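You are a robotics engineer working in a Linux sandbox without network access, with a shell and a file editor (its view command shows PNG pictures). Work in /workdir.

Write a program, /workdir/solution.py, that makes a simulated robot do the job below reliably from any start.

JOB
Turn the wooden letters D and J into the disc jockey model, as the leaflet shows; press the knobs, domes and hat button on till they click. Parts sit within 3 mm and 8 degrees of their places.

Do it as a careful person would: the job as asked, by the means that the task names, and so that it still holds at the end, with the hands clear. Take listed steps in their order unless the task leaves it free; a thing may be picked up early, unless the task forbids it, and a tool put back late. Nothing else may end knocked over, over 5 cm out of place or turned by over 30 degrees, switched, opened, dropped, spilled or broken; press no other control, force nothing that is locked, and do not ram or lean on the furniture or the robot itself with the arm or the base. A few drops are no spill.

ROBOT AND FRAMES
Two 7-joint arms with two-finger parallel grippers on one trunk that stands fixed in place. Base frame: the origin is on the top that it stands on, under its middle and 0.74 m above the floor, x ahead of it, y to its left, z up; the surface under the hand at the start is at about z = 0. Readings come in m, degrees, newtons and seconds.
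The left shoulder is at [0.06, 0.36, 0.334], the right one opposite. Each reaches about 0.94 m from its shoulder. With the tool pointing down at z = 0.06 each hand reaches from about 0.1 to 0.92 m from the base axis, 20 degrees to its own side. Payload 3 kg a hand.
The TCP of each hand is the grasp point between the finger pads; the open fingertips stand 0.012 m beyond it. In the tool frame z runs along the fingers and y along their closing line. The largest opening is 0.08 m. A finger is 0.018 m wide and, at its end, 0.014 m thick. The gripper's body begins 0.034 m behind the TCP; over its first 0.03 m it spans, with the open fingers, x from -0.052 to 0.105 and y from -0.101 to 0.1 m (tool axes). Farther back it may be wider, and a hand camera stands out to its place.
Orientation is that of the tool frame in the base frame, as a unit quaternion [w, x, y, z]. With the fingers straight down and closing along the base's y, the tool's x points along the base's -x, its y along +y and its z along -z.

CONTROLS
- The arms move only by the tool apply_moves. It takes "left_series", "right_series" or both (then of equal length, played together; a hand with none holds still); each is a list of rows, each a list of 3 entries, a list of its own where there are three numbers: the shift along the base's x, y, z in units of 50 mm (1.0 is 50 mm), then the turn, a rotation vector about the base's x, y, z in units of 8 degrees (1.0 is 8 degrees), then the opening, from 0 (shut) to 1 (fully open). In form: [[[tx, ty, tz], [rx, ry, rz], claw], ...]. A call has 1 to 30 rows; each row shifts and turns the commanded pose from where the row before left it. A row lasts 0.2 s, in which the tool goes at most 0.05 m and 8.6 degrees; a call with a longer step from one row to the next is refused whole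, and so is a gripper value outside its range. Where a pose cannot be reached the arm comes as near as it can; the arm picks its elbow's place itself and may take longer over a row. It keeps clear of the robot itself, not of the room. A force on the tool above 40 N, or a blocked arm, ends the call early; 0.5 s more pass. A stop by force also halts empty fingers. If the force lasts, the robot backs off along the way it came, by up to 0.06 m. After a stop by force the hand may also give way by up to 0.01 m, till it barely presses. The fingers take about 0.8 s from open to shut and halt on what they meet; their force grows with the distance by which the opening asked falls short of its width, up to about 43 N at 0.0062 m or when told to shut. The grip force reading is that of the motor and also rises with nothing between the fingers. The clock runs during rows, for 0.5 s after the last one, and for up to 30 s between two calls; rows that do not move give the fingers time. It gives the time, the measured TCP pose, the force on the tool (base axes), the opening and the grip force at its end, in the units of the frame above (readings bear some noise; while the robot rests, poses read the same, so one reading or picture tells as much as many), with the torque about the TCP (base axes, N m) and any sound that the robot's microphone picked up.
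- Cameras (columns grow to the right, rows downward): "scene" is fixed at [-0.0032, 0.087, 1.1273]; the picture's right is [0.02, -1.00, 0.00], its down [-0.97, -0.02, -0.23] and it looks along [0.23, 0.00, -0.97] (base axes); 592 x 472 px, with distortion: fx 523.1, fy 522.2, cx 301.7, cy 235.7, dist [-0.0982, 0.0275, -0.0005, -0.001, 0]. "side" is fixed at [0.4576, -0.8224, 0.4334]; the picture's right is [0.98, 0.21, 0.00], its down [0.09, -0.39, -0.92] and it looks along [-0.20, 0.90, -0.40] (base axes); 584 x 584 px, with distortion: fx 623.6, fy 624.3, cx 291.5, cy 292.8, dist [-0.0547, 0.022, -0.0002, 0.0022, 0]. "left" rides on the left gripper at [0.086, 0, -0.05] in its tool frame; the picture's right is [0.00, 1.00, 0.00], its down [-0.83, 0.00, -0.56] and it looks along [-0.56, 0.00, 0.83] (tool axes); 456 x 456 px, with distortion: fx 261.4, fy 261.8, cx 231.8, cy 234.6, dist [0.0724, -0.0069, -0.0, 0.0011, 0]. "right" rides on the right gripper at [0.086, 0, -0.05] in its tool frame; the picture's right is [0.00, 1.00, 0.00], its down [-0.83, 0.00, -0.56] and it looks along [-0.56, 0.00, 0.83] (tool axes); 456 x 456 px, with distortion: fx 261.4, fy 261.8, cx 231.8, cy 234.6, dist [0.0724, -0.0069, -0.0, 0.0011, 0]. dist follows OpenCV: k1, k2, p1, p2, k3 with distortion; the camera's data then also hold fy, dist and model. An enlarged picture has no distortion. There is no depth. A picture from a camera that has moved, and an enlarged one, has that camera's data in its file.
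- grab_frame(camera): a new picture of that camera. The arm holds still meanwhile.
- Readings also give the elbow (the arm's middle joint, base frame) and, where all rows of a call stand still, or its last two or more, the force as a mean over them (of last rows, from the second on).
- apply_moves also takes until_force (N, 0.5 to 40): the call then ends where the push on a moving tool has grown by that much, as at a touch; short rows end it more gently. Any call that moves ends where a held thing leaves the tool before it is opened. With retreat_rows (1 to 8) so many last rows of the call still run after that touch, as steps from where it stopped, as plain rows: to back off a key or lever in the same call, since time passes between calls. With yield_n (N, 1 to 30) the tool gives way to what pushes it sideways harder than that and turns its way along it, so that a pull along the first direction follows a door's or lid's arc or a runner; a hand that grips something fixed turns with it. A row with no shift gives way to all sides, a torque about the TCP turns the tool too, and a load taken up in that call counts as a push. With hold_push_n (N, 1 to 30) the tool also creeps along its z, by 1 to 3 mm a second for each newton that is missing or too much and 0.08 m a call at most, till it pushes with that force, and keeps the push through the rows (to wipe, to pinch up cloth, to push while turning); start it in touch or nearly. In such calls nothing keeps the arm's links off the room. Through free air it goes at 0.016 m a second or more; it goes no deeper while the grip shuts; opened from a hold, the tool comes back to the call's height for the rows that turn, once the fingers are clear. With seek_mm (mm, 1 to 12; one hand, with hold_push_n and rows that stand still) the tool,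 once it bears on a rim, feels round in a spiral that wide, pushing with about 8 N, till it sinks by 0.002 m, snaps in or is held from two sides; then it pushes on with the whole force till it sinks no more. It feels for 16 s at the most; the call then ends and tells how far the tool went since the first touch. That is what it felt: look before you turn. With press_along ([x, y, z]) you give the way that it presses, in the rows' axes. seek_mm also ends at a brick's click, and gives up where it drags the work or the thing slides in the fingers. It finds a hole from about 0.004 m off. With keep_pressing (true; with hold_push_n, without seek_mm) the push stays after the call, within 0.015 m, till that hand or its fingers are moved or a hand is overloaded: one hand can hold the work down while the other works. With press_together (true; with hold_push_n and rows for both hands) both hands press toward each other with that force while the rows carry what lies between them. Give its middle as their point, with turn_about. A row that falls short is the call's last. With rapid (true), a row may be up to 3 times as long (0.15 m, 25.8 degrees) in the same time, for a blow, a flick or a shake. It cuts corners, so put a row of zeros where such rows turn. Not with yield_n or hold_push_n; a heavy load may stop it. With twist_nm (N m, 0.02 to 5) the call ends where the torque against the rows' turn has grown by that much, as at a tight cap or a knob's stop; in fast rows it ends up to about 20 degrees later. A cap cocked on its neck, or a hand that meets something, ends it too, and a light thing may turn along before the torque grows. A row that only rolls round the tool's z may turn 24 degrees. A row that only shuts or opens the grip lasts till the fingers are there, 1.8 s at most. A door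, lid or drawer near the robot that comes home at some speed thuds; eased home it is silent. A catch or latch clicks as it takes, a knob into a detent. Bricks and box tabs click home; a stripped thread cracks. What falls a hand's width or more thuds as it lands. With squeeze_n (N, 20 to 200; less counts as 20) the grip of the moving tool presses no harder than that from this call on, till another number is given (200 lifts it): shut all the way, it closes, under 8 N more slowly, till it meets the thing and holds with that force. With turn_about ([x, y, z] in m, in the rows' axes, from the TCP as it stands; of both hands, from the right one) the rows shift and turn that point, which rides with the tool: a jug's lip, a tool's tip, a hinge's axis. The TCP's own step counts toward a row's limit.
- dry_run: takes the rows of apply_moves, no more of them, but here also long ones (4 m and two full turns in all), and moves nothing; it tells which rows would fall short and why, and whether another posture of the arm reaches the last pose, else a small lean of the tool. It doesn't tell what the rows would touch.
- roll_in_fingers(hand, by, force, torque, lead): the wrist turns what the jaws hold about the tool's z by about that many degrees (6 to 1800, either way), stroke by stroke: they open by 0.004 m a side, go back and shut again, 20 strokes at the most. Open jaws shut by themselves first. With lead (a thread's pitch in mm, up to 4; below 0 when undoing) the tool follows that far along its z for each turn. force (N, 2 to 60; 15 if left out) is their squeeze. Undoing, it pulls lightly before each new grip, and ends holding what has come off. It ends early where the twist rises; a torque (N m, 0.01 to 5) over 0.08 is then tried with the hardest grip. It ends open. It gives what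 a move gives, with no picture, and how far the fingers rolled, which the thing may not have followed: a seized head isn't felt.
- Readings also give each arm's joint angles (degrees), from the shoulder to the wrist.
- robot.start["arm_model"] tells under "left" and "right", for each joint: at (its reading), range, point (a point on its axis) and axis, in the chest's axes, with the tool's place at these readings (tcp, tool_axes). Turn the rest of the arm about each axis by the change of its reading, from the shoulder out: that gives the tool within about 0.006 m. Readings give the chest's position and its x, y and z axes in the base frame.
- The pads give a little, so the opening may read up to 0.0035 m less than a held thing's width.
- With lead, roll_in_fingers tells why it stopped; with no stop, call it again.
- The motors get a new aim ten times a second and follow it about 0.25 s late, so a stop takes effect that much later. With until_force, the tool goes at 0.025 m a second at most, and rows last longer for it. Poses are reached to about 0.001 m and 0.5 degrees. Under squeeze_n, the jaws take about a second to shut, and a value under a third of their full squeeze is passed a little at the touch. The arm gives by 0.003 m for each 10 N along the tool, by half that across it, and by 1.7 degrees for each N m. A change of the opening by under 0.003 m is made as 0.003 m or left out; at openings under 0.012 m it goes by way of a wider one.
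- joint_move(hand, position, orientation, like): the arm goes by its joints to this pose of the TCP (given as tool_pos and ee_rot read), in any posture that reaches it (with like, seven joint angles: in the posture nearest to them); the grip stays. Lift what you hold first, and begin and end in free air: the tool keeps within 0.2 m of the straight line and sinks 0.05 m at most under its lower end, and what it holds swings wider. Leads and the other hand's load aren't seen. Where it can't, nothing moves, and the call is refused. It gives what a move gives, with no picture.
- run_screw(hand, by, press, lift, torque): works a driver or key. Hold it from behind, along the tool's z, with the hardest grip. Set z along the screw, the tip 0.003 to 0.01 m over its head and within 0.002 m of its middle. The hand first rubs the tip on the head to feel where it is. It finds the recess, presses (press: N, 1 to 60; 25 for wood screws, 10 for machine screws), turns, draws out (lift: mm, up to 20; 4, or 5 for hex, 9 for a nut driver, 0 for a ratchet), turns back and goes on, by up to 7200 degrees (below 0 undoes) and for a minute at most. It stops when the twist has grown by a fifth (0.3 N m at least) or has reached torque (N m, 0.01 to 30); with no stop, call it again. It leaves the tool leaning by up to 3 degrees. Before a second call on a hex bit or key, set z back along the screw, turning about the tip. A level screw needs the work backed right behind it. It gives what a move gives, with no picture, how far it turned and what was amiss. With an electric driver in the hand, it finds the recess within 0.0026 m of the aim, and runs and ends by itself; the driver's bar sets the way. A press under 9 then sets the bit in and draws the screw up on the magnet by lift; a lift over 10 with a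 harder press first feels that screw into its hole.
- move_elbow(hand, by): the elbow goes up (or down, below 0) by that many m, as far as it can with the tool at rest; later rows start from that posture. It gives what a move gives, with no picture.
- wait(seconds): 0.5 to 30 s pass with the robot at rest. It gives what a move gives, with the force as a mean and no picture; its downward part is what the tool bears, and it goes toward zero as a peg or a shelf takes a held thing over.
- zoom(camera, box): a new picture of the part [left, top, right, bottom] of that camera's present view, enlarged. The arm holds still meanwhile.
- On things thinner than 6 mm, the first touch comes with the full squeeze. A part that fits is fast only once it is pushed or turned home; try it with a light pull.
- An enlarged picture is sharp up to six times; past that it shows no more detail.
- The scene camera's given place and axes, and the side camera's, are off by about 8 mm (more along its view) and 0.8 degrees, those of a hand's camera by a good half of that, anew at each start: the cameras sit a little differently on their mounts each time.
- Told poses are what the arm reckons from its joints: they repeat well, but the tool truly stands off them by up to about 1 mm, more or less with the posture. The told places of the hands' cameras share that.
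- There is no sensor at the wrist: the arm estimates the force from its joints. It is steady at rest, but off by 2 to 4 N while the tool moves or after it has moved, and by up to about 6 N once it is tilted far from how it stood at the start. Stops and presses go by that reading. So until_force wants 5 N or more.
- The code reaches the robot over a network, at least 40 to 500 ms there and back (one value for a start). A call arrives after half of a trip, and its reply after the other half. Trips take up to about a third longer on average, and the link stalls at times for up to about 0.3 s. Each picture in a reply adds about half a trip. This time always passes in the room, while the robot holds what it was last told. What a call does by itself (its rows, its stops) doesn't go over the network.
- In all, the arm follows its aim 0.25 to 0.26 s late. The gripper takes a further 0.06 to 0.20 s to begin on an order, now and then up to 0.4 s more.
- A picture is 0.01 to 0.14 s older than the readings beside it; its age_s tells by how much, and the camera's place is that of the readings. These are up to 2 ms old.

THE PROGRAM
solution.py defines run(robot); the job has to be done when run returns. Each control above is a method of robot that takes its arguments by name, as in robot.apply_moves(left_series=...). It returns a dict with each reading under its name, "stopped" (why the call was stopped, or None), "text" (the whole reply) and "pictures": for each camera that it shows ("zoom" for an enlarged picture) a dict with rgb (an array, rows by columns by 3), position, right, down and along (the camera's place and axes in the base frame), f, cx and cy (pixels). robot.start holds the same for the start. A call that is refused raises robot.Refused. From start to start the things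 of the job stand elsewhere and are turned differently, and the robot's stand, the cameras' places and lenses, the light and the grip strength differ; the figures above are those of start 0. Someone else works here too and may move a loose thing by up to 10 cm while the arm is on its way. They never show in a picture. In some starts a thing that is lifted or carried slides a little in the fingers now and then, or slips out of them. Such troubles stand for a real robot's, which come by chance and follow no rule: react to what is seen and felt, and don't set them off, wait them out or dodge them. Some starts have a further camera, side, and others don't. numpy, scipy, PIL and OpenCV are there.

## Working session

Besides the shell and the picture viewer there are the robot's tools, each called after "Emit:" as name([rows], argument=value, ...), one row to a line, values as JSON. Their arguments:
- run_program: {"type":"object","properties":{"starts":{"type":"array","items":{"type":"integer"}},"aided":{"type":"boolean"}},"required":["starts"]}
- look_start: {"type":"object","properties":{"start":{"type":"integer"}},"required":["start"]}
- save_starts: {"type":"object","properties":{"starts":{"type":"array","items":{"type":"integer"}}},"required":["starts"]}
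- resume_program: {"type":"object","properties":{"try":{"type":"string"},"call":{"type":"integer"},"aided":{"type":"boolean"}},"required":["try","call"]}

Start 0 reads:
time: 0.0
left_tool_pos: [0.4604, 0.4894, 0.297]
left_ee_rot: [0.0, 0.0, 1.0, 0.0]
left_contact_force: [0.0, 0.0, 0.0]
left_torque: [0.0, 0.0, 0.0]
left_gripper_width: 0.08
left_grip_force: 0.0
left_joint angles: [-17.6, -19.6, -0.3, 145.0, -0.1, 54.5, -17.8]
left_elbow: [0.033, 0.3521, 0.6589]
right_tool_pos: [0.5163, -0.0395, 0.3512]
right_ee_rot: [0.0, 0.0, 1.0, 0.0]
right_contact_force: [0.0, 0.0, 0.0]
right_torque: [0.0, 0.0, 0.0]
right_gripper_width: 0.08
right_grip_force: 0.1
right_joint angles: [37.8, 0.9, -2.7, 114.6, 0.0, 64.5, 35.1]
right_elbow: [0.131, -0.3102, 0.649]
chest position: [0.0001, -0.0001, 0.334]
chest axes: [[1.0, 0.0, 0.0], [0.0, 1.0, 0.0], [0.0, 0.0, 1.0]]
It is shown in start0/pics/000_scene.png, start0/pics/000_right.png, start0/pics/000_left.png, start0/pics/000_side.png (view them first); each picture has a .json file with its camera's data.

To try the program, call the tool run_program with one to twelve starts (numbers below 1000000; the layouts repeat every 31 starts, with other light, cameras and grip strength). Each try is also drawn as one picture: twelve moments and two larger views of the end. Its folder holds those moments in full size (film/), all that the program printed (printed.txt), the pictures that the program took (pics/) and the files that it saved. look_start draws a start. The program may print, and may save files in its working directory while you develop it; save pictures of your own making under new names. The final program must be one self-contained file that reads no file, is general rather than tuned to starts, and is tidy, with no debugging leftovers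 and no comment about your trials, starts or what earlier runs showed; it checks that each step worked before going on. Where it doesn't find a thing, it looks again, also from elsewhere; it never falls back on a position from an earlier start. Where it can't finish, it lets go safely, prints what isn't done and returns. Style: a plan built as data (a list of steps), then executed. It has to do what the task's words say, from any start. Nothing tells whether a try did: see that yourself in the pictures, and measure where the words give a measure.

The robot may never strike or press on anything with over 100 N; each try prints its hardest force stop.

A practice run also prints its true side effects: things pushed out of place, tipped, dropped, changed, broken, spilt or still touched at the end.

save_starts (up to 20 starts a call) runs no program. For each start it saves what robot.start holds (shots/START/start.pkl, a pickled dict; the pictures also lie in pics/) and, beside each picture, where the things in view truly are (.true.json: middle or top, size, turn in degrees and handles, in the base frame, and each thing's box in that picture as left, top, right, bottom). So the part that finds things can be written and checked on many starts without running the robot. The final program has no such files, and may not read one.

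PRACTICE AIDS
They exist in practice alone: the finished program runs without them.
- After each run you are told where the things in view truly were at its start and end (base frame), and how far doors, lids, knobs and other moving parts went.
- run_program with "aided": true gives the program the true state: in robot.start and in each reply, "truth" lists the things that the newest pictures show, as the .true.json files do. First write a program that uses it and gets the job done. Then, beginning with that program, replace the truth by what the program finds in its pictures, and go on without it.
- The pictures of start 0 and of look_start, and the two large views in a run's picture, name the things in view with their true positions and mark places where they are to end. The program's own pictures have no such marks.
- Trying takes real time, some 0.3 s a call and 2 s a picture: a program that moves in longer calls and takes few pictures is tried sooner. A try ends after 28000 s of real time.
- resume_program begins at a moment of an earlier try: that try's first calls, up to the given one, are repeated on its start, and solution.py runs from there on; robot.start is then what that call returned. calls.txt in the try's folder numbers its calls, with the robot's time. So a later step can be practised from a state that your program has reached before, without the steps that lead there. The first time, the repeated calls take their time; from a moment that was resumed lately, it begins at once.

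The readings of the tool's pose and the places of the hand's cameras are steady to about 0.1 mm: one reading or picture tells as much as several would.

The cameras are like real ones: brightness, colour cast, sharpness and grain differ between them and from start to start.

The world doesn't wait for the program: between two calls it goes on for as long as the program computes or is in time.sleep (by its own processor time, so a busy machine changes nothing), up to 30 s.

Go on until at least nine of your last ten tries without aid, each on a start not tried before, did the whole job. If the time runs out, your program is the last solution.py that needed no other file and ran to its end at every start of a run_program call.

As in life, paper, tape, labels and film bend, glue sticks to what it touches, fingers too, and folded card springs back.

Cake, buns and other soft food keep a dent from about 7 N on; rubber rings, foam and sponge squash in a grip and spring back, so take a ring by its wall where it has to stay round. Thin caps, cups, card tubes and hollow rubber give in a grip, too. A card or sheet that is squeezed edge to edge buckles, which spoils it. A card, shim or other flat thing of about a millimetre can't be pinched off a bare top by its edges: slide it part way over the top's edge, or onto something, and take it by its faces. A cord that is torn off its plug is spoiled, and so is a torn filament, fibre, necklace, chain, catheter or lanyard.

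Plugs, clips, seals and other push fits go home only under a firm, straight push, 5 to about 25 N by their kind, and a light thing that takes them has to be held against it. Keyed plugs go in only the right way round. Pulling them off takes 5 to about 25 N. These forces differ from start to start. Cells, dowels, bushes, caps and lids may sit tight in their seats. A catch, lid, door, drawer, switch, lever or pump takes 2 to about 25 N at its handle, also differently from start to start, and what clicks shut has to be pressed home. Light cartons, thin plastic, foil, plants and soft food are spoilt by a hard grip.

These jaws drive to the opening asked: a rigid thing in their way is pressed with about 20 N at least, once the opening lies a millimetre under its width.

```bash
cd /workdir; ls -laR . | head -60; for f in start0/pics/*.json; do echo $f; cat $f; echo; done; nproc; free -g; python3 -c "import cv2, scipy, numpy; print(cv2.__version__, scipy.__version__, numpy.__version__)"; pip list 2>/dev/null
```

```text
.:
total 16
drwxr-xr-x  4 agent agent 4096 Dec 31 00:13 .
drwxr-xr-x 22 root  root  4096 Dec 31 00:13 ..
drwxr-xr-x  2 agent agent 4096 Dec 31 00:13 pics
drwxr-xr-x  3 agent agent 4096 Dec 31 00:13 start0

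./pics:
total 8
drwxr-xr-x 2 agent agent 4096 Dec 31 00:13 .
drwxr-xr-x 4 agent agent 4096 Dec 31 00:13 ..

./start0:
total 12
drwxr-xr-x 3 agent agent 4096 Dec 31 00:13 .
drwxr-xr-x 4 agent agent 4096 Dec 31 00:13 ..
drwxr-xr-x 2 agent agent 4096 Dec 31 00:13 pics

./start0/pics:
total 1308
drwxr-xr-x 2 agent agent   4096 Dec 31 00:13 .
drwxr-xr-x 3 agent agent   4096 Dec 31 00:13 ..
-rw-r--r-- 1 agent agent    272 Jan  1  1970 000_left.json
-rw-r--r-- 1 agent agent 212532 Jan  1  1970 000_left.png
-rw-r--r-- 1 agent agent    273 Jan  1  1970 000_right.json
-rw-r--r-- 1 agent agent 265772 Jan  1  1970 000_right.png
-rw-r--r-- 1 agent agent    276 Jan  1  1970 000_scene.json
-rw-r--r-- 1 agent agent 394835 Jan  1  1970 000_scene.png
-rw-r--r-- 1 agent agent    276 Jan  1  1970 000_side.json
-rw-r--r-- 1 agent agent 434700 Jan  1  1970 000_side.png
start0/pics/000_left.json
{"position": [0.3749, 0.4898, 0.3478], "right": [-0.0003, 1.0, 0.0016], "down": [0.8264, -0.0006, 0.5631], "along": [0.5631, 0.0014, -0.8264], "f": 261.4, "cx": 231.8, "cy": 234.6, "fy": 261.8, "dist": [0.0724, -0.0069, -0.0, 0.0011, 0], "model": "radial", "age_s": 0.034}
start0/pics/000_right.json
{"position": [0.4302, -0.0404, 0.4021], "right": [-0.0007, 1.0, 0.0013], "down": [0.8262, -0.0001, 0.5632], "along": [0.5632, 0.0015, -0.8262], "f": 261.4, "cx": 231.8, "cy": 234.6, "fy": 261.8, "dist": [0.0724, -0.0069, -0.0, 0.0011, 0], "model": "radial", "age_s": 0.052}
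start0/pics/000_scene.json
{"position": [-0.0032, 0.087, 1.1273], "right": [0.0177, -0.9998, 0.0], "down": [-0.9719, -0.0172, -0.2348], "along": [0.2348, 0.0042, -0.972], "f": 523.1, "cx": 301.7, "cy": 235.7, "fy": 522.2, "dist": [-0.0982, 0.0275, -0.0005, -0.001, 0], "model": "radial", "age_s": 0.029}
start0/pics/000_side.json
{"position": [0.4576, -0.8224, 0.4334], "right": [0.9768, 0.2142, 0.0], "down": [0.0853, -0.3888, -0.9174], "along": [-0.1965, 0.8961, -0.3981], "f": 623.6, "cx": 291.5, "cy": 292.8, "fy": 624.3, "dist": [-0.0547, 0.022, -0.0002, 0.0022, 0], "model": "radial", "age_s": 0.039}
2
               total        used        free      shared  buff/cache   available
Mem:               3           0           3           0           0           3
Swap:              0           0           0
4.12.0 1.16.1 2.3.5
```

View /workdir/start0/pics/000_scene.png

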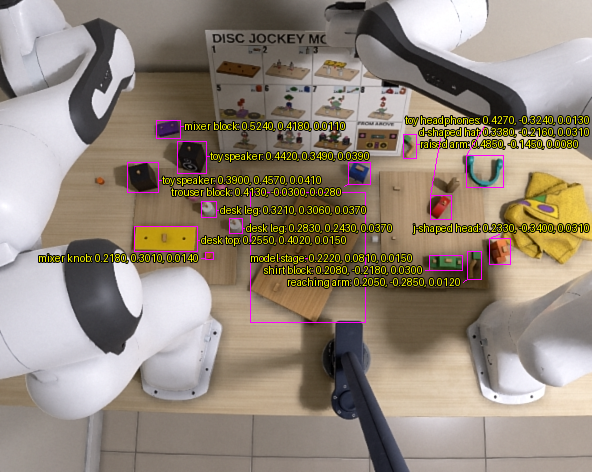

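View /workdir/start0/pics/000_right.png

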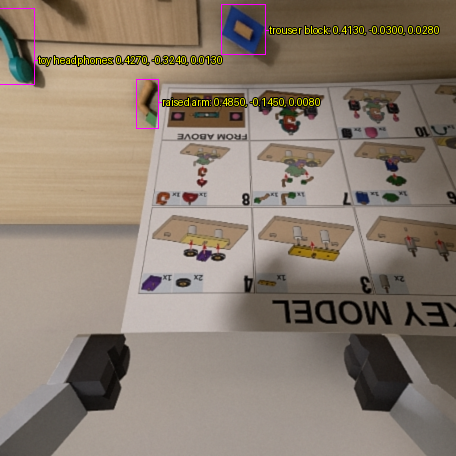

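View /workdir/start0/pics/000_left.png

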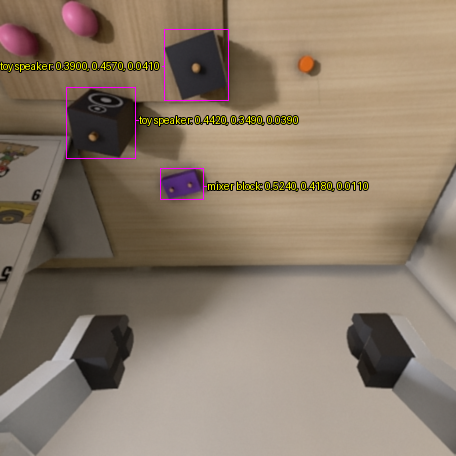

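View /workdir/start0/pics/000_side.png

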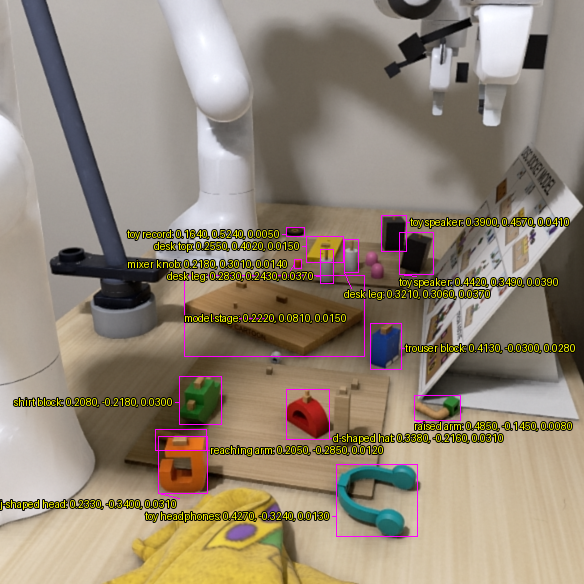

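Emit:
save_starts(starts=[0,1,2,3,4,5,6,7,8,9,10,11,12,13,14,15,16,17,18,19])

```text
shots/0: start.pkl, pics/000_scene.true.json, pics/000_right.true.json, pics/000_left.true.json, pics/000_side.true.json
shots/1: start.pkl, pics/000_scene.true.json, pics/000_right.true.json, pics/000_left.true.json, pics/000_side.true.json
shots/2: start.pkl, pics/000_scene.true.json, pics/000_right.true.json, pics/000_left.true.json, pics/000_side.true.json
shots/3: start.pkl, pics/000_scene.true.json, pics/000_right.true.json, pics/000_left.true.json, pics/000_side.true.json
shots/4: start.pkl, pics/000_scene.true.json, pics/000_right.true.json, pics/000_left.true.json, pics/000_side.true.json
shots/5: start.pkl, pics/000_scene.true.json, pics/000_right.true.json, pics/000_left.true.json, pics/000_side.true.json
shots/6: start.pkl, pics/000_scene.true.json, pics/000_right.true.json, pics/000_left.true.json, pics/000_side.true.json
shots/7: start.pkl, pics/000_scene.true.json, pics/000_right.true.json, pics/000_left.true.json, pics/000_side.true.json
shots/8: start.pkl, pics/000_scene.true.json, pics/000_right.true.json, pics/000_left.true.json, pics/000_side.true.json
shots/9: start.pkl, pics/000_scene.true.json, pics/000_right.true.json, pics/000_left.true.json, pics/000_side.true.json
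shots/10: start.pkl, pics/000_scene.true.json, pics/000_right.true.json, pics/000_left.true.json, pics/000_side.true.json
shots/11: start.pkl, pics/000_scene.true.json, pics/000_right.true.json, pics/000_left.true.json, pics/000_side.true.json
shots/12: start.pkl, pics/000_scene.true.json, pics/000_right.true.json, pics/000_left.true.json, pics/000_side.true.json
shots/13: start.pkl, pics/000_scene.true.json, pics/000_right.true.json, pics/000_left.true.json, pics/000_side.true.json
shots/14: start.pkl, pics/000_scene.true.json, pics/000_right.true.json, pics/000_left.true.json, pics/000_side.true.json
shots/15: start.pkl, pics/000_scene.true.json, pics/000_right.true.json, pics/000_left.true.json, pics/000_side.true.json
shots/16: start.pkl, pics/000_scene.true.json, pics/000_right.true.json, pics/000_left.true.json, pics/000_side.true.json
shots/17: start.pkl, pics/000_scene.true.json, pics/000_right.true.json, pics/000_left.true.json, pics/000_side.true.json
shots/18: start.pkl, pics/000_scene.true.json, pics/000_right.true.json, pics/000_left.true.json, pics/000_side.true.json
shots/19: start.pkl, pics/000_scene.true.json, pics/000_right.true.json, pics/000_left.true.json, pics/000_side.true.json
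```

Emit:
look_start(start=1)

```text
time: 0.0
left_tool_pos: [0.5539, 0.0817, 0.3481]
left_ee_rot: [0.0, 0.002, 1.0, 0.0]
left_contact_force: [0.0, 0.0, 0.0]
left_torque: [0.0, 0.0, 0.0]
left_gripper_width: 0.08
left_grip_force: 0.1
left_joint angles: [24.0, 2.6, 5.5, 112.9, -0.3, 64.5, 29.4]
left_elbow: [0.1451, 0.3139, 0.646]
right_tool_pos: [0.5395, -0.3656, 0.3508]
right_ee_rot: [-0.001, 0.001, 1.0, 0.0]
right_contact_force: [0.0, 0.0, 0.0]
right_torque: [0.0, 0.0, 0.0]
right_gripper_width: 0.08
right_grip_force: 0.0
right_joint angles: [-0.4, -12.5, -0.3, 129.7, 0.0, 62.8, -0.6]
right_elbow: [0.0721, -0.3601, 0.66]
chest position: [-0.0002, -0.0, 0.334]
chest axes: [[1.0, 0.0004, 0.0], [-0.0004, 1.0, 0.0], [0.0, 0.0, 1.0]]
pictures: runs/002_start1/pics/000_scene.png, runs/002_start1/pics/000_right.png, runs/002_start1/pics/000_left.png, runs/002_start1/pics/000_side.png
```

```bash
cd /workdir; cat shots/0/pics/000_scene.true.json | python3 -m json.tool | head -80; python3 -c "
import json
for c in ['scene','side','left','right']:
    d=json.load(open(f'shots/0/pics/000_{c}.true.json'))
    print(c, type(d))
    for t in (d if isinstance(d,list) else d.items()): print(t)
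"; python3 -c "
import pickle
d=pickle.load(open('shots/0/start.pkl','rb'))
for k,v in d.items():
    if k!='pictures': print(k,v)
for k,v in d['pictures'].items(): print(k,{a:(b if a!='rgb' else b.shape) for a,b in v.items()})
"; ls shots/0/pics
```

```text
{
    "time_s": 0.0,
    "things": [
        {
            "name": "model stage",
            "centre": [
                0.222,
                0.081,
                0.015
            ],
            "size": [
                0.25,
                0.16,
                0.029
            ],
            "yaw": -26.0,
            "tilt": 0,
            "foot_top_z": [
                0.0,
                0.029
            ],
            "box": [
                250,
                192,
                365,
                322
            ]
        },
        {
            "name": "toy speaker",
            "centre": [
                0.39,
                0.457,
                0.041
            ],
            "size": [
                0.044,
                0.04,
                0.07
            ],
            "yaw": 105.0,
            "tilt": 0,
            "foot_top_z": [
                0.006,
                0.076
            ],
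            "box": [
                127,
                162,
                158,
                192
            ]
        },
        {
            "name": "desk leg",
            "centre": [
                0.283,
                0.243,
                0.037
            ],
            "size": [
                0.024,
                0.024,
                0.061
            ],
            "yaw": 120.0,
            "tilt": 0,
            "foot_top_z": [
                0.006,
                0.067
            ],
            "box": [
                229,
                218,
                242,
                233
            ]
        },
        {
            "name": "toy speaker",
scene <class 'dict'>
('time_s', 0.0)
('things', [{'name': 'model stage', 'centre': [0.222, 0.081, 0.015], 'size': [0.25, 0.16, 0.029], 'yaw': -26.0, 'tilt': 0, 'foot_top_z': [0.0, 0.029], 'box': [250, 192, 365, 322]}, {'name': 'toy speaker', 'centre': [0.39, 0.457, 0.041], 'size': [0.044, 0.04, 0.07], 'yaw': 105.0, 'tilt': 0, 'foot_top_z': [0.006, 0.076], 'box': [127, 162, 158, 192]}, {'name': 'desk leg', 'centre': [0.283, 0.243, 0.037], 'size': [0.024, 0.024, 0.061], 'yaw': 120.0, 'tilt': 0, 'foot_top_z': [0.006, 0.067], 'box': [229, 218, 242, 233]}, {'name': 'toy speaker', 'centre': [0.442, 0.349, 0.039], 'size': [0.044, 0.04, 0.07], 'yaw': -103.0, 'tilt': 10, 'foot_top_z': [0.0, 0.077], 'box': [177, 141, 206, 173]}, {'name': 'desk leg', 'centre': [0.321, 0.306, 0.037], 'size': [0.024, 0.024, 0.061], 'yaw': 165.0, 'tilt': 0, 'foot_top_z': [0.006, 0.067], 'box': [201, 201, 216, 217]}, {'name': 'toy record', 'centre': [0.164, 0.524, 0.005], 'size': [0.042, 0.042, 0.009], 'yaw': -62.0, 'tilt': 0, 'foot_top_z': [0.0, 0.009]}, {'name': 'desk top', 'centre': [0.255, 0.402, 0.015], 'size': [0.136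, 0.054, 0.017], 'yaw': -90.0, 'tilt': 0, 'foot_top_z': [0.006, 0.023], 'box': [134, 226, 197, 251]}, {'name': 'mixer block', 'centre': [0.524, 0.418, 0.011], 'size': [0.028, 0.048, 0.021], 'yaw': 15.0, 'tilt': 0, 'foot_top_z': [0.0, 0.021], 'box': [156, 120, 180, 138]}, {'name': 'trouser block', 'centre': [0.413, -0.03, 0.028], 'size': [0.038, 0.024, 0.056], 'yaw': 65.0, 'tilt': 0, 'foot_top_z': [0.0, 0.056], 'box': [348, 162, 370, 184]}, {'name': 'shirt block', 'centre': [0.208, -0.218, 0.03], 'size': [0.072, 0.024, 0.048], 'yaw': 88.0, 'tilt': 0, 'foot_top_z': [0.006, 0.054], 'box': [429, 255, 462, 270]}, {'name': 'reaching arm', 'centre': [0.205, -0.285, 0.012], 'size': [0.031, 0.063, 0.014], 'yaw': -90.0, 'tilt': 0, 'foot_top_z': [0.005, 0.019], 'box': [467, 251, 481, 279]}, {'name': 'raised arm', 'centre': [0.485, -0.145, 0.008], 'size': [0.039, 0.018, 0.044], 'yaw': -124.0, 'tilt': 90, 'foot_top_z': [-0.004, 0.021], 'box': [403, 134, 416, 158]}, {'name': 'j-shaped head', 'centre': [0.233, -0.34, 0.031], 'size': [0.046, 0.02, 0.061], 'yaw': 13.0, 'tilt': 0, 'foot_top_z': [0.0, 0.061], 'box': [489, 238, 510, 264]}, {'name': 'd-shaped hat', 'centre': [0.338, -0.216, 0.031], 'size': [0.052, 0.02, 0.05], 'yaw': 145.0, 'tilt': 0, 'foot_top_z': [0.006, 0.056], 'box': [430, 195, 451, 219]}, {'name': 'toy headphones', 'centre': [0.427, -0.324, 0.013], 'size': [0.081, 0.026, 0.072], 'yaw': -97.0, 'tilt': 89, 'foot_top_z': [0.0, 0.027], 'box': [466, 155, 503, 187]}, {'name': 'mixer knob', 'centre': [0.218, 0.301, 0.014], 'size': [0.014, 0.014, 0.015], 'yaw': -38.0, 'tilt': 0, 'foot_top_z': [0.006, 0.021], 'box': [205, 252, 213, 259]}])
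side <class 'dict'>
('time_s', 0.0)
('things', [{'name': 'model stage', 'centre': [0.222, 0.081, 0.015], 'size': [0.25, 0.16, 0.029], 'yaw': -26.0, 'tilt': 0, 'foot_top_z': [0.0, 0.029], 'box': [184, 275, 364, 356]}, {'name': 'toy speaker', 'centre': [0.39, 0.457, 0.041], 'size': [0.044, 0.04, 0.07], 'yaw': 105.0, 'tilt': 0, 'foot_top_z': [0.006, 0.076], 'box': [381, 215, 406, 251]}, {'name': 'desk leg', 'centre': [0.283, 0.243, 0.037], 'size': [0.024, 0.024, 0.061], 'yaw': 120.0, 'tilt': 0, 'foot_top_z': [0.006, 0.067], 'box': [320, 249, 333, 283]}, {'name': 'toy speaker', 'centre': [0.442, 0.349, 0.039], 'size': [0.044, 0.04, 0.07], 'yaw': -103.0, 'tilt': 10, 'foot_top_z': [0.0, 0.077], 'box': [399, 232, 433, 274]}, {'name': 'desk leg', 'centre': [0.321, 0.306, 0.037], 'size': [0.024, 0.024, 0.061], 'yaw': 165.0, 'tilt': 0, 'foot_top_z': [0.006, 0.067], 'box': [344, 239, 358, 272]}, {'name': 'toy record', 'centre': [0.164, 0.524, 0.005], 'size': [0.042, 0.042, 0.009], 'yaw': -62.0, 'tilt': 0, 'foot_top_z': [0.0, 0.009], 'box': [286, 227, 304, 236]}, {'name': 'desk top', 'centre': [0.255, 0.402, 0.015], 'size': [0.136, 0.054, 0.017], 'yaw': -90.0, 'tilt': 0, 'foot_top_z': [0.006, 0.023], 'box': [306, 236, 343, 262]}, {'name': 'mixer block', 'centre': [0.524, 0.418, 0.011], 'size': [0.028, 0.048, 0.021], 'yaw': 15.0, 'tilt': 0, 'foot_top_z': [0.0, 0.021]}, {'name': 'trouser block', 'centre': [0.413, -0.03, 0.028], 'size': [0.038, 0.024, 0.056], 'yaw': 65.0, 'tilt': 0, 'foot_top_z': [0.0, 0.056], 'box': [370, 323, 401, 369]}, {'name': 'shirt block', 'centre': [0.208, -0.218, 0.03], 'size': [0.072, 0.024, 0.048], 'yaw': 88.0, 'tilt': 0, 'foot_top_z': [0.006, 0.054], 'box': [179, 376, 221, 424]}, {'name': 'reaching arm', 'centre': [0.205, -0.285, 0.012], 'size': [0.031, 0.063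, 0.014], 'yaw': -90.0, 'tilt': 0, 'foot_top_z': [0.005, 0.019], 'box': [155, 429, 206, 450]}, {'name': 'raised arm', 'centre': [0.485, -0.145, 0.008], 'size': [0.039, 0.018, 0.044], 'yaw': -124.0, 'tilt': 90, 'foot_top_z': [-0.004, 0.021], 'box': [414, 395, 460, 420]}, {'name': 'j-shaped head', 'centre': [0.233, -0.34, 0.031], 'size': [0.046, 0.02, 0.061], 'yaw': 13.0, 'tilt': 0, 'foot_top_z': [0.0, 0.061], 'box': [158, 436, 207, 493]}, {'name': 'd-shaped hat', 'centre': [0.338, -0.216, 0.031], 'size': [0.052, 0.02, 0.05], 'yaw': 145.0, 'tilt': 0, 'foot_top_z': [0.006, 0.056], 'box': [286, 389, 329, 439]}, {'name': 'toy headphones', 'centre': [0.427, -0.324, 0.013], 'size': [0.081, 0.026, 0.072], 'yaw': -97.0, 'tilt': 89, 'foot_top_z': [0.0, 0.027], 'box': [336, 464, 417, 536]}, {'name': 'mixer knob', 'centre': [0.218, 0.301, 0.014], 'size': [0.014, 0.014, 0.015], 'yaw': -38.0, 'tilt': 0, 'foot_top_z': [0.006, 0.021], 'box': [294, 259, 301, 268]}])
left <class 'dict'>
('time_s', 0.0)
('things', [{'name': 'model stage', 'centre': [0.222, 0.081, 0.015], 'size': [0.25, 0.16, 0.029], 'yaw': -26.0, 'tilt': 0, 'foot_top_z': [0.0, 0.029]}, {'name': 'toy speaker', 'centre': [0.39, 0.457, 0.041], 'size': [0.044, 0.04, 0.07], 'yaw': 105.0, 'tilt': 0, 'foot_top_z': [0.006, 0.076], 'box': [164, 29, 228, 100]}, {'name': 'desk leg', 'centre': [0.283, 0.243, 0.037], 'size': [0.024, 0.024, 0.061], 'yaw': 120.0, 'tilt': 0, 'foot_top_z': [0.006, 0.067]}, {'name': 'toy speaker', 'centre': [0.442, 0.349, 0.039], 'size': [0.044, 0.04, 0.07], 'yaw': -103.0, 'tilt': 10, 'foot_top_z': [0.0, 0.077], 'box': [66, 87, 135, 158]}, {'name': 'desk leg', 'centre': [0.321, 0.306, 0.037], 'size': [0.024, 0.024, 0.061], 'yaw': 165.0, 'tilt': 0, 'foot_top_z': [0.006, 0.067]}, {'name': 'toy record', 'centre':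 [0.164, 0.524, 0.005], 'size': [0.042, 0.042, 0.009], 'yaw': -62.0, 'tilt': 0, 'foot_top_z': [0.0, 0.009]}, {'name': 'desk top', 'centre': [0.255, 0.402, 0.015], 'size': [0.136, 0.054, 0.017], 'yaw': -90.0, 'tilt': 0, 'foot_top_z': [0.006, 0.023]}, {'name': 'mixer block', 'centre': [0.524, 0.418, 0.011], 'size': [0.028, 0.048, 0.021], 'yaw': 15.0, 'tilt': 0, 'foot_top_z': [0.0, 0.021], 'box': [160, 168, 203, 199]}, {'name': 'trouser block', 'centre': [0.413, -0.03, 0.028], 'size': [0.038, 0.024, 0.056], 'yaw': 65.0, 'tilt': 0, 'foot_top_z': [0.0, 0.056]}, {'name': 'shirt block', 'centre': [0.208, -0.218, 0.03], 'size': [0.072, 0.024, 0.048], 'yaw': 88.0, 'tilt': 0, 'foot_top_z': [0.006, 0.054]}, {'name': 'reaching arm', 'centre': [0.205, -0.285, 0.012], 'size': [0.031, 0.063, 0.014], 'yaw': -90.0, 'tilt': 0, 'foot_top_z': [0.005, 0.019]}, {'name': 'raised arm', 'centre': [0.485, -0.145, 0.008], 'size': [0.039, 0.018, 0.044], 'yaw': -124.0, 'tilt': 90, 'foot_top_z': [-0.004, 0.021]}, {'name': 'j-shaped head', 'centre': [0.233, -0.34, 0.031], 'size': [0.046, 0.02, 0.061], 'yaw': 13.0, 'tilt': 0, 'foot_top_z': [0.0, 0.061]}, {'name': 'd-shaped hat', 'centre': [0.338, -0.216, 0.031], 'size': [0.052, 0.02, 0.05], 'yaw': 145.0, 'tilt': 0, 'foot_top_z': [0.006, 0.056]}, {'name': 'toy headphones', 'centre': [0.427, -0.324, 0.013], 'size': [0.081, 0.026, 0.072], 'yaw': -97.0, 'tilt': 89, 'foot_top_z': [0.0, 0.027]}, {'name': 'mixer knob', 'centre': [0.218, 0.301, 0.014], 'size': [0.014, 0.014, 0.015], 'yaw': -38.0, 'tilt': 0, 'foot_top_z': [0.006, 0.021]}])
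right <class 'dict'>
('time_s', 0.0)
('things', [{'name': 'model stage', 'centre': [0.222, 0.081, 0.015], 'size': [0.25, 0.16, 0.029], 'yaw': -26.0, 'tilt': 0, 'foot_top_z': [0.0, 0.029]}, {'name': 'toy speaker', 'centre': [0.39, 0.457, 0.041], 'size': [0.044, 0.04, 0.07], 'yaw': 105.0, 'tilt': 0, 'foot_top_z': [0.006, 0.076]}, {'name': 'desk leg', 'centre': [0.283, 0.243, 0.037], 'size': [0.024, 0.024, 0.061], 'yaw': 120.0, 'tilt': 0, 'foot_top_z': [0.006, 0.067]}, {'name': 'toy speaker', 'centre': [0.442, 0.349, 0.039], 'size': [0.044, 0.04, 0.07], 'yaw': -103.0, 'tilt': 10, 'foot_top_z': [0.0, 0.077]}, {'name': 'desk leg', 'centre': [0.321, 0.306, 0.037], 'size': [0.024, 0.024, 0.061], 'yaw': 165.0, 'tilt': 0, 'foot_top_z': [0.006, 0.067]}, {'name': 'toy record', 'centre': [0.164, 0.524, 0.005], 'size': [0.042, 0.042, 0.009], 'yaw': -62.0, 'tilt': 0, 'foot_top_z': [0.0, 0.009]}, {'name': 'desk top', 'centre': [0.255, 0.402, 0.015], 'size': [0.136, 0.054, 0.017], 'yaw': -90.0, 'tilt': 0, 'foot_top_z': [0.006, 0.023]}, {'name': 'mixer block', 'centre': [0.524, 0.418, 0.011], 'size': [0.028, 0.048, 0.021], 'yaw': 15.0, 'tilt': 0, 'foot_top_z': [0.0, 0.021]}, {'name': 'trouser block', 'centre': [0.413, -0.03, 0.028], 'size': [0.038, 0.024, 0.056], 'yaw': 65.0, 'tilt': 0, 'foot_top_z': [0.0, 0.056], 'box': [221, 4, 265, 54]}, {'name': 'shirt block', 'centre': [0.208, -0.218, 0.03], 'size': [0.072, 0.024, 0.048], 'yaw': 88.0, 'tilt': 0, 'foot_top_z': [0.006, 0.054]}, {'name': 'reaching arm', 'centre': [0.205, -0.285, 0.012], 'size': [0.031, 0.063, 0.014], 'yaw': -90.0, 'tilt': 0, 'foot_top_z': [0.005, 0.019]}, {'name': 'raised arm', 'centre': [0.485, -0.145, 0.008], 'size': [0.039, 0.018, 0.044], 'yaw': -124.0, 'tilt': 90, 'foot_top_z': [-0.004, 0.021], 'box': [136, 79, 158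, 128]}, {'name': 'j-shaped head', 'centre': [0.233, -0.34, 0.031], 'size': [0.046, 0.02, 0.061], 'yaw': 13.0, 'tilt': 0, 'foot_top_z': [0.0, 0.061]}, {'name': 'd-shaped hat', 'centre': [0.338, -0.216, 0.031], 'size': [0.052, 0.02, 0.05], 'yaw': 145.0, 'tilt': 0, 'foot_top_z': [0.006, 0.056]}, {'name': 'toy headphones', 'centre': [0.427, -0.324, 0.013], 'size': [0.081, 0.026, 0.072], 'yaw': -97.0, 'tilt': 89, 'foot_top_z': [0.0, 0.027], 'box': [-11, 8, 34, 84]}, {'name': 'mixer knob', 'centre': [0.218, 0.301, 0.014], 'size': [0.014, 0.014, 0.015], 'yaw': -38.0, 'tilt': 0, 'foot_top_z': [0.006, 0.021]}])
stopped None
text time: 0.0
left_tool_pos: [0.4604, 0.4894, 0.297]
left_ee_rot: [0.0, 0.0, 1.0, 0.0]
left_contact_force: [0.0, 0.0, 0.0]
left_torque: [0.0, 0.0, 0.0]
left_gripper_width: 0.08
left_grip_force: 0.0
left_joint angles: [-17.6, -19.6, -0.3, 145.0, -0.1, 54.5, -17.8]
left_elbow: [0.033, 0.3521, 0.6589]
right_tool_pos: [0.5163, -0.0395, 0.3512]
right_ee_rot: [0.0, 0.0, 1.0, 0.0]
right_contact_force: [0.0, 0.0, 0.0]
right_torque: [0.0, 0.0, 0.0]
right_gripper_width: 0.08
right_grip_force: 0.1
right_joint angles: [37.8, 0.9, -2.7, 114.6, 0.0, 64.5, 35.1]
right_elbow: [0.131, -0.3102, 0.649]
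chest position: [0.0001, -0.0001, 0.334]
chest axes: [[1.0, 0.0, 0.0], [0.0, 1.0, 0.0], [0.0, 0.0, 1.0]]
time 0.0
left_tool_pos [0.4604, 0.4894, 0.297]
left_ee_rot [0.0, 0.0, 1.0, 0.0]
left_contact_force [0.0, 0.0, 0.0]
left_torque [0.0, 0.0, 0.0]
left_gripper_width 0.08
left_grip_force 0.0
left_joint angles [-17.6, -19.6, -0.3, 145.0, -0.1, 54.5, -17.8]
left_elbow [0.033, 0.3521, 0.6589]
right_tool_pos [0.5163, -0.0395, 0.3512]
right_ee_rot [0.0, 0.0, 1.0, 0.0]
right_contact_force [0.0, 0.0, 0.0]
right_torque [0.0, 0.0, 0.0]
right_gripper_width 0.08
right_grip_force 0.1
right_joint angles [37.8, 0.9, -2.7, 114.6, 0.0, 64.5, 35.1]
right_elbow [0.131, -0.3102, 0.649]
chest position [0.0001, -0.0001, 0.334]
chest axes [[1.0, 0.0, 0.0], [0.0, 1.0, 0.0], [0.0, 0.0, 1.0]]
arm_model {'left': {'at': [-17.64, -19.58, -0.26, 145.01, -0.12, 54.54, -17.84], 'range': [[-164.0, 164.0], [-99.0, 99.0], [-164.0, 164.0], [6.0, 174.0], [-164.0, 164.0], [-33.0, 179.0], [-209.0, 119.0]], 'point': [[0.06, 0.36, 0.0], [0.06, 0.36, 0.0], [-0.0409, 0.3279, 0.2978], [0.033, 0.3518, 0.3254], [0.3764, 0.4624, 0.1701], [0.3764, 0.4624, 0.1701], [0.4602, 0.4894, 0.0631]], 'axis': [[0.0, 0.0, -1.0], [-0.3031, 0.953, 0.0], [0.3194, 0.1016, -0.9422], [-0.3072, 0.9516, -0.0015], [-0.7757, -0.2495, 0.5796], [-0.3061, 0.952, 0.0001], [-0.0005, -0.0003, 1.0]], 'slides': [False, False, False, False, False, False, False], 'tcp': [0.4603, 0.4894, -0.0369], 'tool_axes': [[-1.0, 0.0004, -0.0005], [0.0004, 1.0, 0.0003], [0.0005, 0.0003, -1.0]]}, 'right': {'at': [37.77, 0.86, -2.68, 114.59, 0.03, 64.53, 35.07], 'range': [[-164.0, 164.0], [-99.0, 99.0], [-164.0, 164.0], [6.0, 174.0], [-164.0, 164.0], [-33.0, 179.0], [-209.0, 119.0]], 'point': [[0.06, -0.36, 0.0], [0.06, -0.36, 0.0], [0.0637, -0.3571, 0.316], [0.1313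, -0.3097, 0.3148], [0.444, -0.0901, 0.2243], [0.444, -0.0901, 0.2243], [0.5161, -0.0395, 0.1173]], 'axis': [[0.0, 0.0, 1.0], [-0.6124, 0.7905, 0.0], [0.0119, 0.0092, 0.9999], [-0.5748, 0.8183, -0.0007], [0.7391, 0.5188, -0.4297], [-0.5746, 0.8184, -0.0002], [0.0005, 0.0001, -1.0]], 'slides': [False, False, False, False, False, False, False], 'tcp': [0.5162, -0.0395, 0.0173], 'tool_axes': [[-1.0, -0.0001, -0.0005], [-0.0001, 1.0, 0.0001], [0.0005, 0.0001, -1.0]]}}
scene {'position': array([-0.0032,  0.087 ,  1.1273]), 'right': array([ 0.0177, -0.9998,  0.    ]), 'down': array([-0.9719, -0.0172, -0.2348]), 'along': array([ 0.2348,  0.0042, -0.972 ]), 'f': 523.1, 'cx': 301.7, 'cy': 235.7, 'fy': 522.2, 'dist': array([-0.0982,  0.0275, -0.0005, -0.001 ,  0.    ]), 'model': 'radial', 'age_s': 0.029, 'rgb': (472, 592, 3)}
right {'position': array([ 0.4302, -0.0404,  0.4021]), 'right': array([-7.0e-04,  1.0e+00,  1.3e-03]), 'down': array([ 8.262e-01, -1.000e-04,  5.632e-01]), 'along': array([ 0.5632,  0.0015, -0.8262]), 'f': 261.4, 'cx': 231.8, 'cy': 234.6, 'fy': 261.8, 'dist': array([ 0.0724, -0.0069, -0.    ,  0.0011,  0.    ]), 'model': 'radial', 'age_s': 0.052, 'rgb': (456, 456, 3)}
left {'position': array([0.3749, 0.4898, 0.3478]), 'right': array([-3.0e-04,  1.0e+00,  1.6e-03]), 'down': array([ 8.264e-01, -6.000e-04,  5.631e-01]), 'along': array([ 0.5631,  0.0014, -0.8264]), 'f': 261.4, 'cx': 231.8, 'cy': 234.6, 'fy': 261.8, 'dist': array([ 0.0724, -0.0069, -0.    ,  0.0011,  0.    ]), 'model': 'radial', 'age_s': 0.034, 'rgb': (456, 456, 3)}
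side {'position': array([ 0.4576, -0.8224,  0.4334]), 'right': array([0.9768, 0.2142, 0.    ]), 'down': array([ 0.0853, -0.3888, -0.9174]), 'along': array([-0.1965,  0.8961, -0.3981]), 'f': 623.6, 'cx': 291.5, 'cy': 292.8, 'fy': 624.3, 'dist': array([-0.0547,  0.022 , -0.0002,  0.0022,  0.    ]), 'model': 'radial', 'age_s': 0.039, 'rgb': (584, 584, 3)}
000_left.json
000_left.png
000_left.true.json
000_right.json
000_right.png
000_right.true.json
000_scene.json
000_scene.png
000_scene.true.json
000_side.json
000_side.png
000_side.true.json
```

View /workdir/runs/002_start1/pics/000_scene.png

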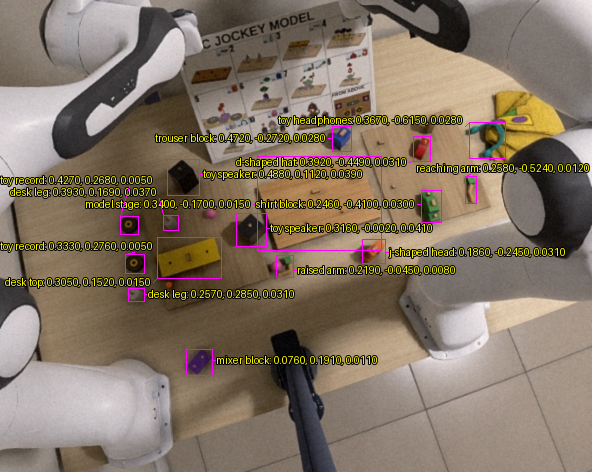

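View /workdir/runs/002_start1/pics/000_side.png

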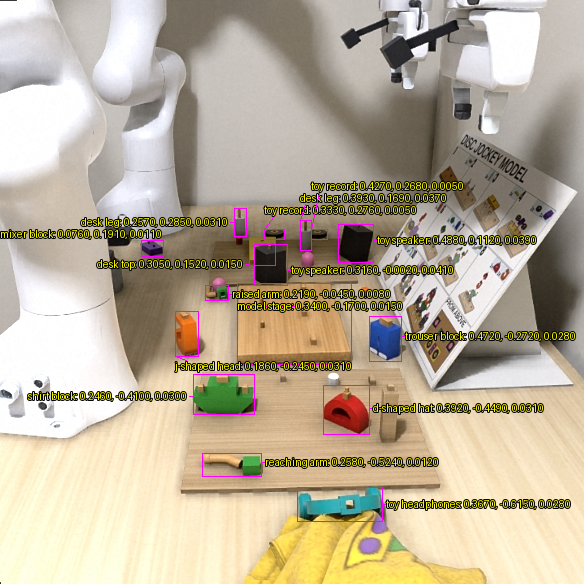

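Emit:
save_starts(starts=[20,21,22,23,24,25,26,27,28,29,30,31,32,33])

```text
shots/20: start.pkl, pics/000_scene.true.json, pics/000_right.true.json, pics/000_left.true.json, pics/000_side.true.json
shots/21: start.pkl, pics/000_scene.true.json, pics/000_right.true.json, pics/000_left.true.json, pics/000_side.true.json
shots/22: start.pkl, pics/000_scene.true.json, pics/000_right.true.json, pics/000_left.true.json, pics/000_side.true.json
shots/23: start.pkl, pics/000_scene.true.json, pics/000_right.true.json, pics/000_left.true.json, pics/000_side.true.json
shots/24: start.pkl, pics/000_scene.true.json, pics/000_right.true.json, pics/000_left.true.json, pics/000_side.true.json
shots/25: start.pkl, pics/000_scene.true.json, pics/000_right.true.json, pics/000_left.true.json, pics/000_side.true.json
shots/26: start.pkl, pics/000_scene.true.json, pics/000_right.true.json, pics/000_left.true.json, pics/000_side.true.json
shots/27: start.pkl, pics/000_scene.true.json, pics/000_right.true.json, pics/000_left.true.json, pics/000_side.true.json
shots/28: start.pkl, pics/000_scene.true.json, pics/000_right.true.json, pics/000_left.true.json, pics/000_side.true.json
shots/29: start.pkl, pics/000_scene.true.json, pics/000_right.true.json, pics/000_left.true.json, pics/000_side.true.json
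shots/30: start.pkl, pics/000_scene.true.json, pics/000_right.true.json, pics/000_left.true.json, pics/000_side.true.json
shots/31: start.pkl, pics/000_scene.true.json, pics/000_right.true.json, pics/000_left.true.json, pics/000_side.true.json
shots/32: start.pkl, pics/000_scene.true.json, pics/000_right.true.json, pics/000_left.true.json, pics/000_side.true.json
shots/33: start.pkl, pics/000_scene.true.json, pics/000_right.true.json, pics/000_left.true.json, pics/000_side.true.json
```

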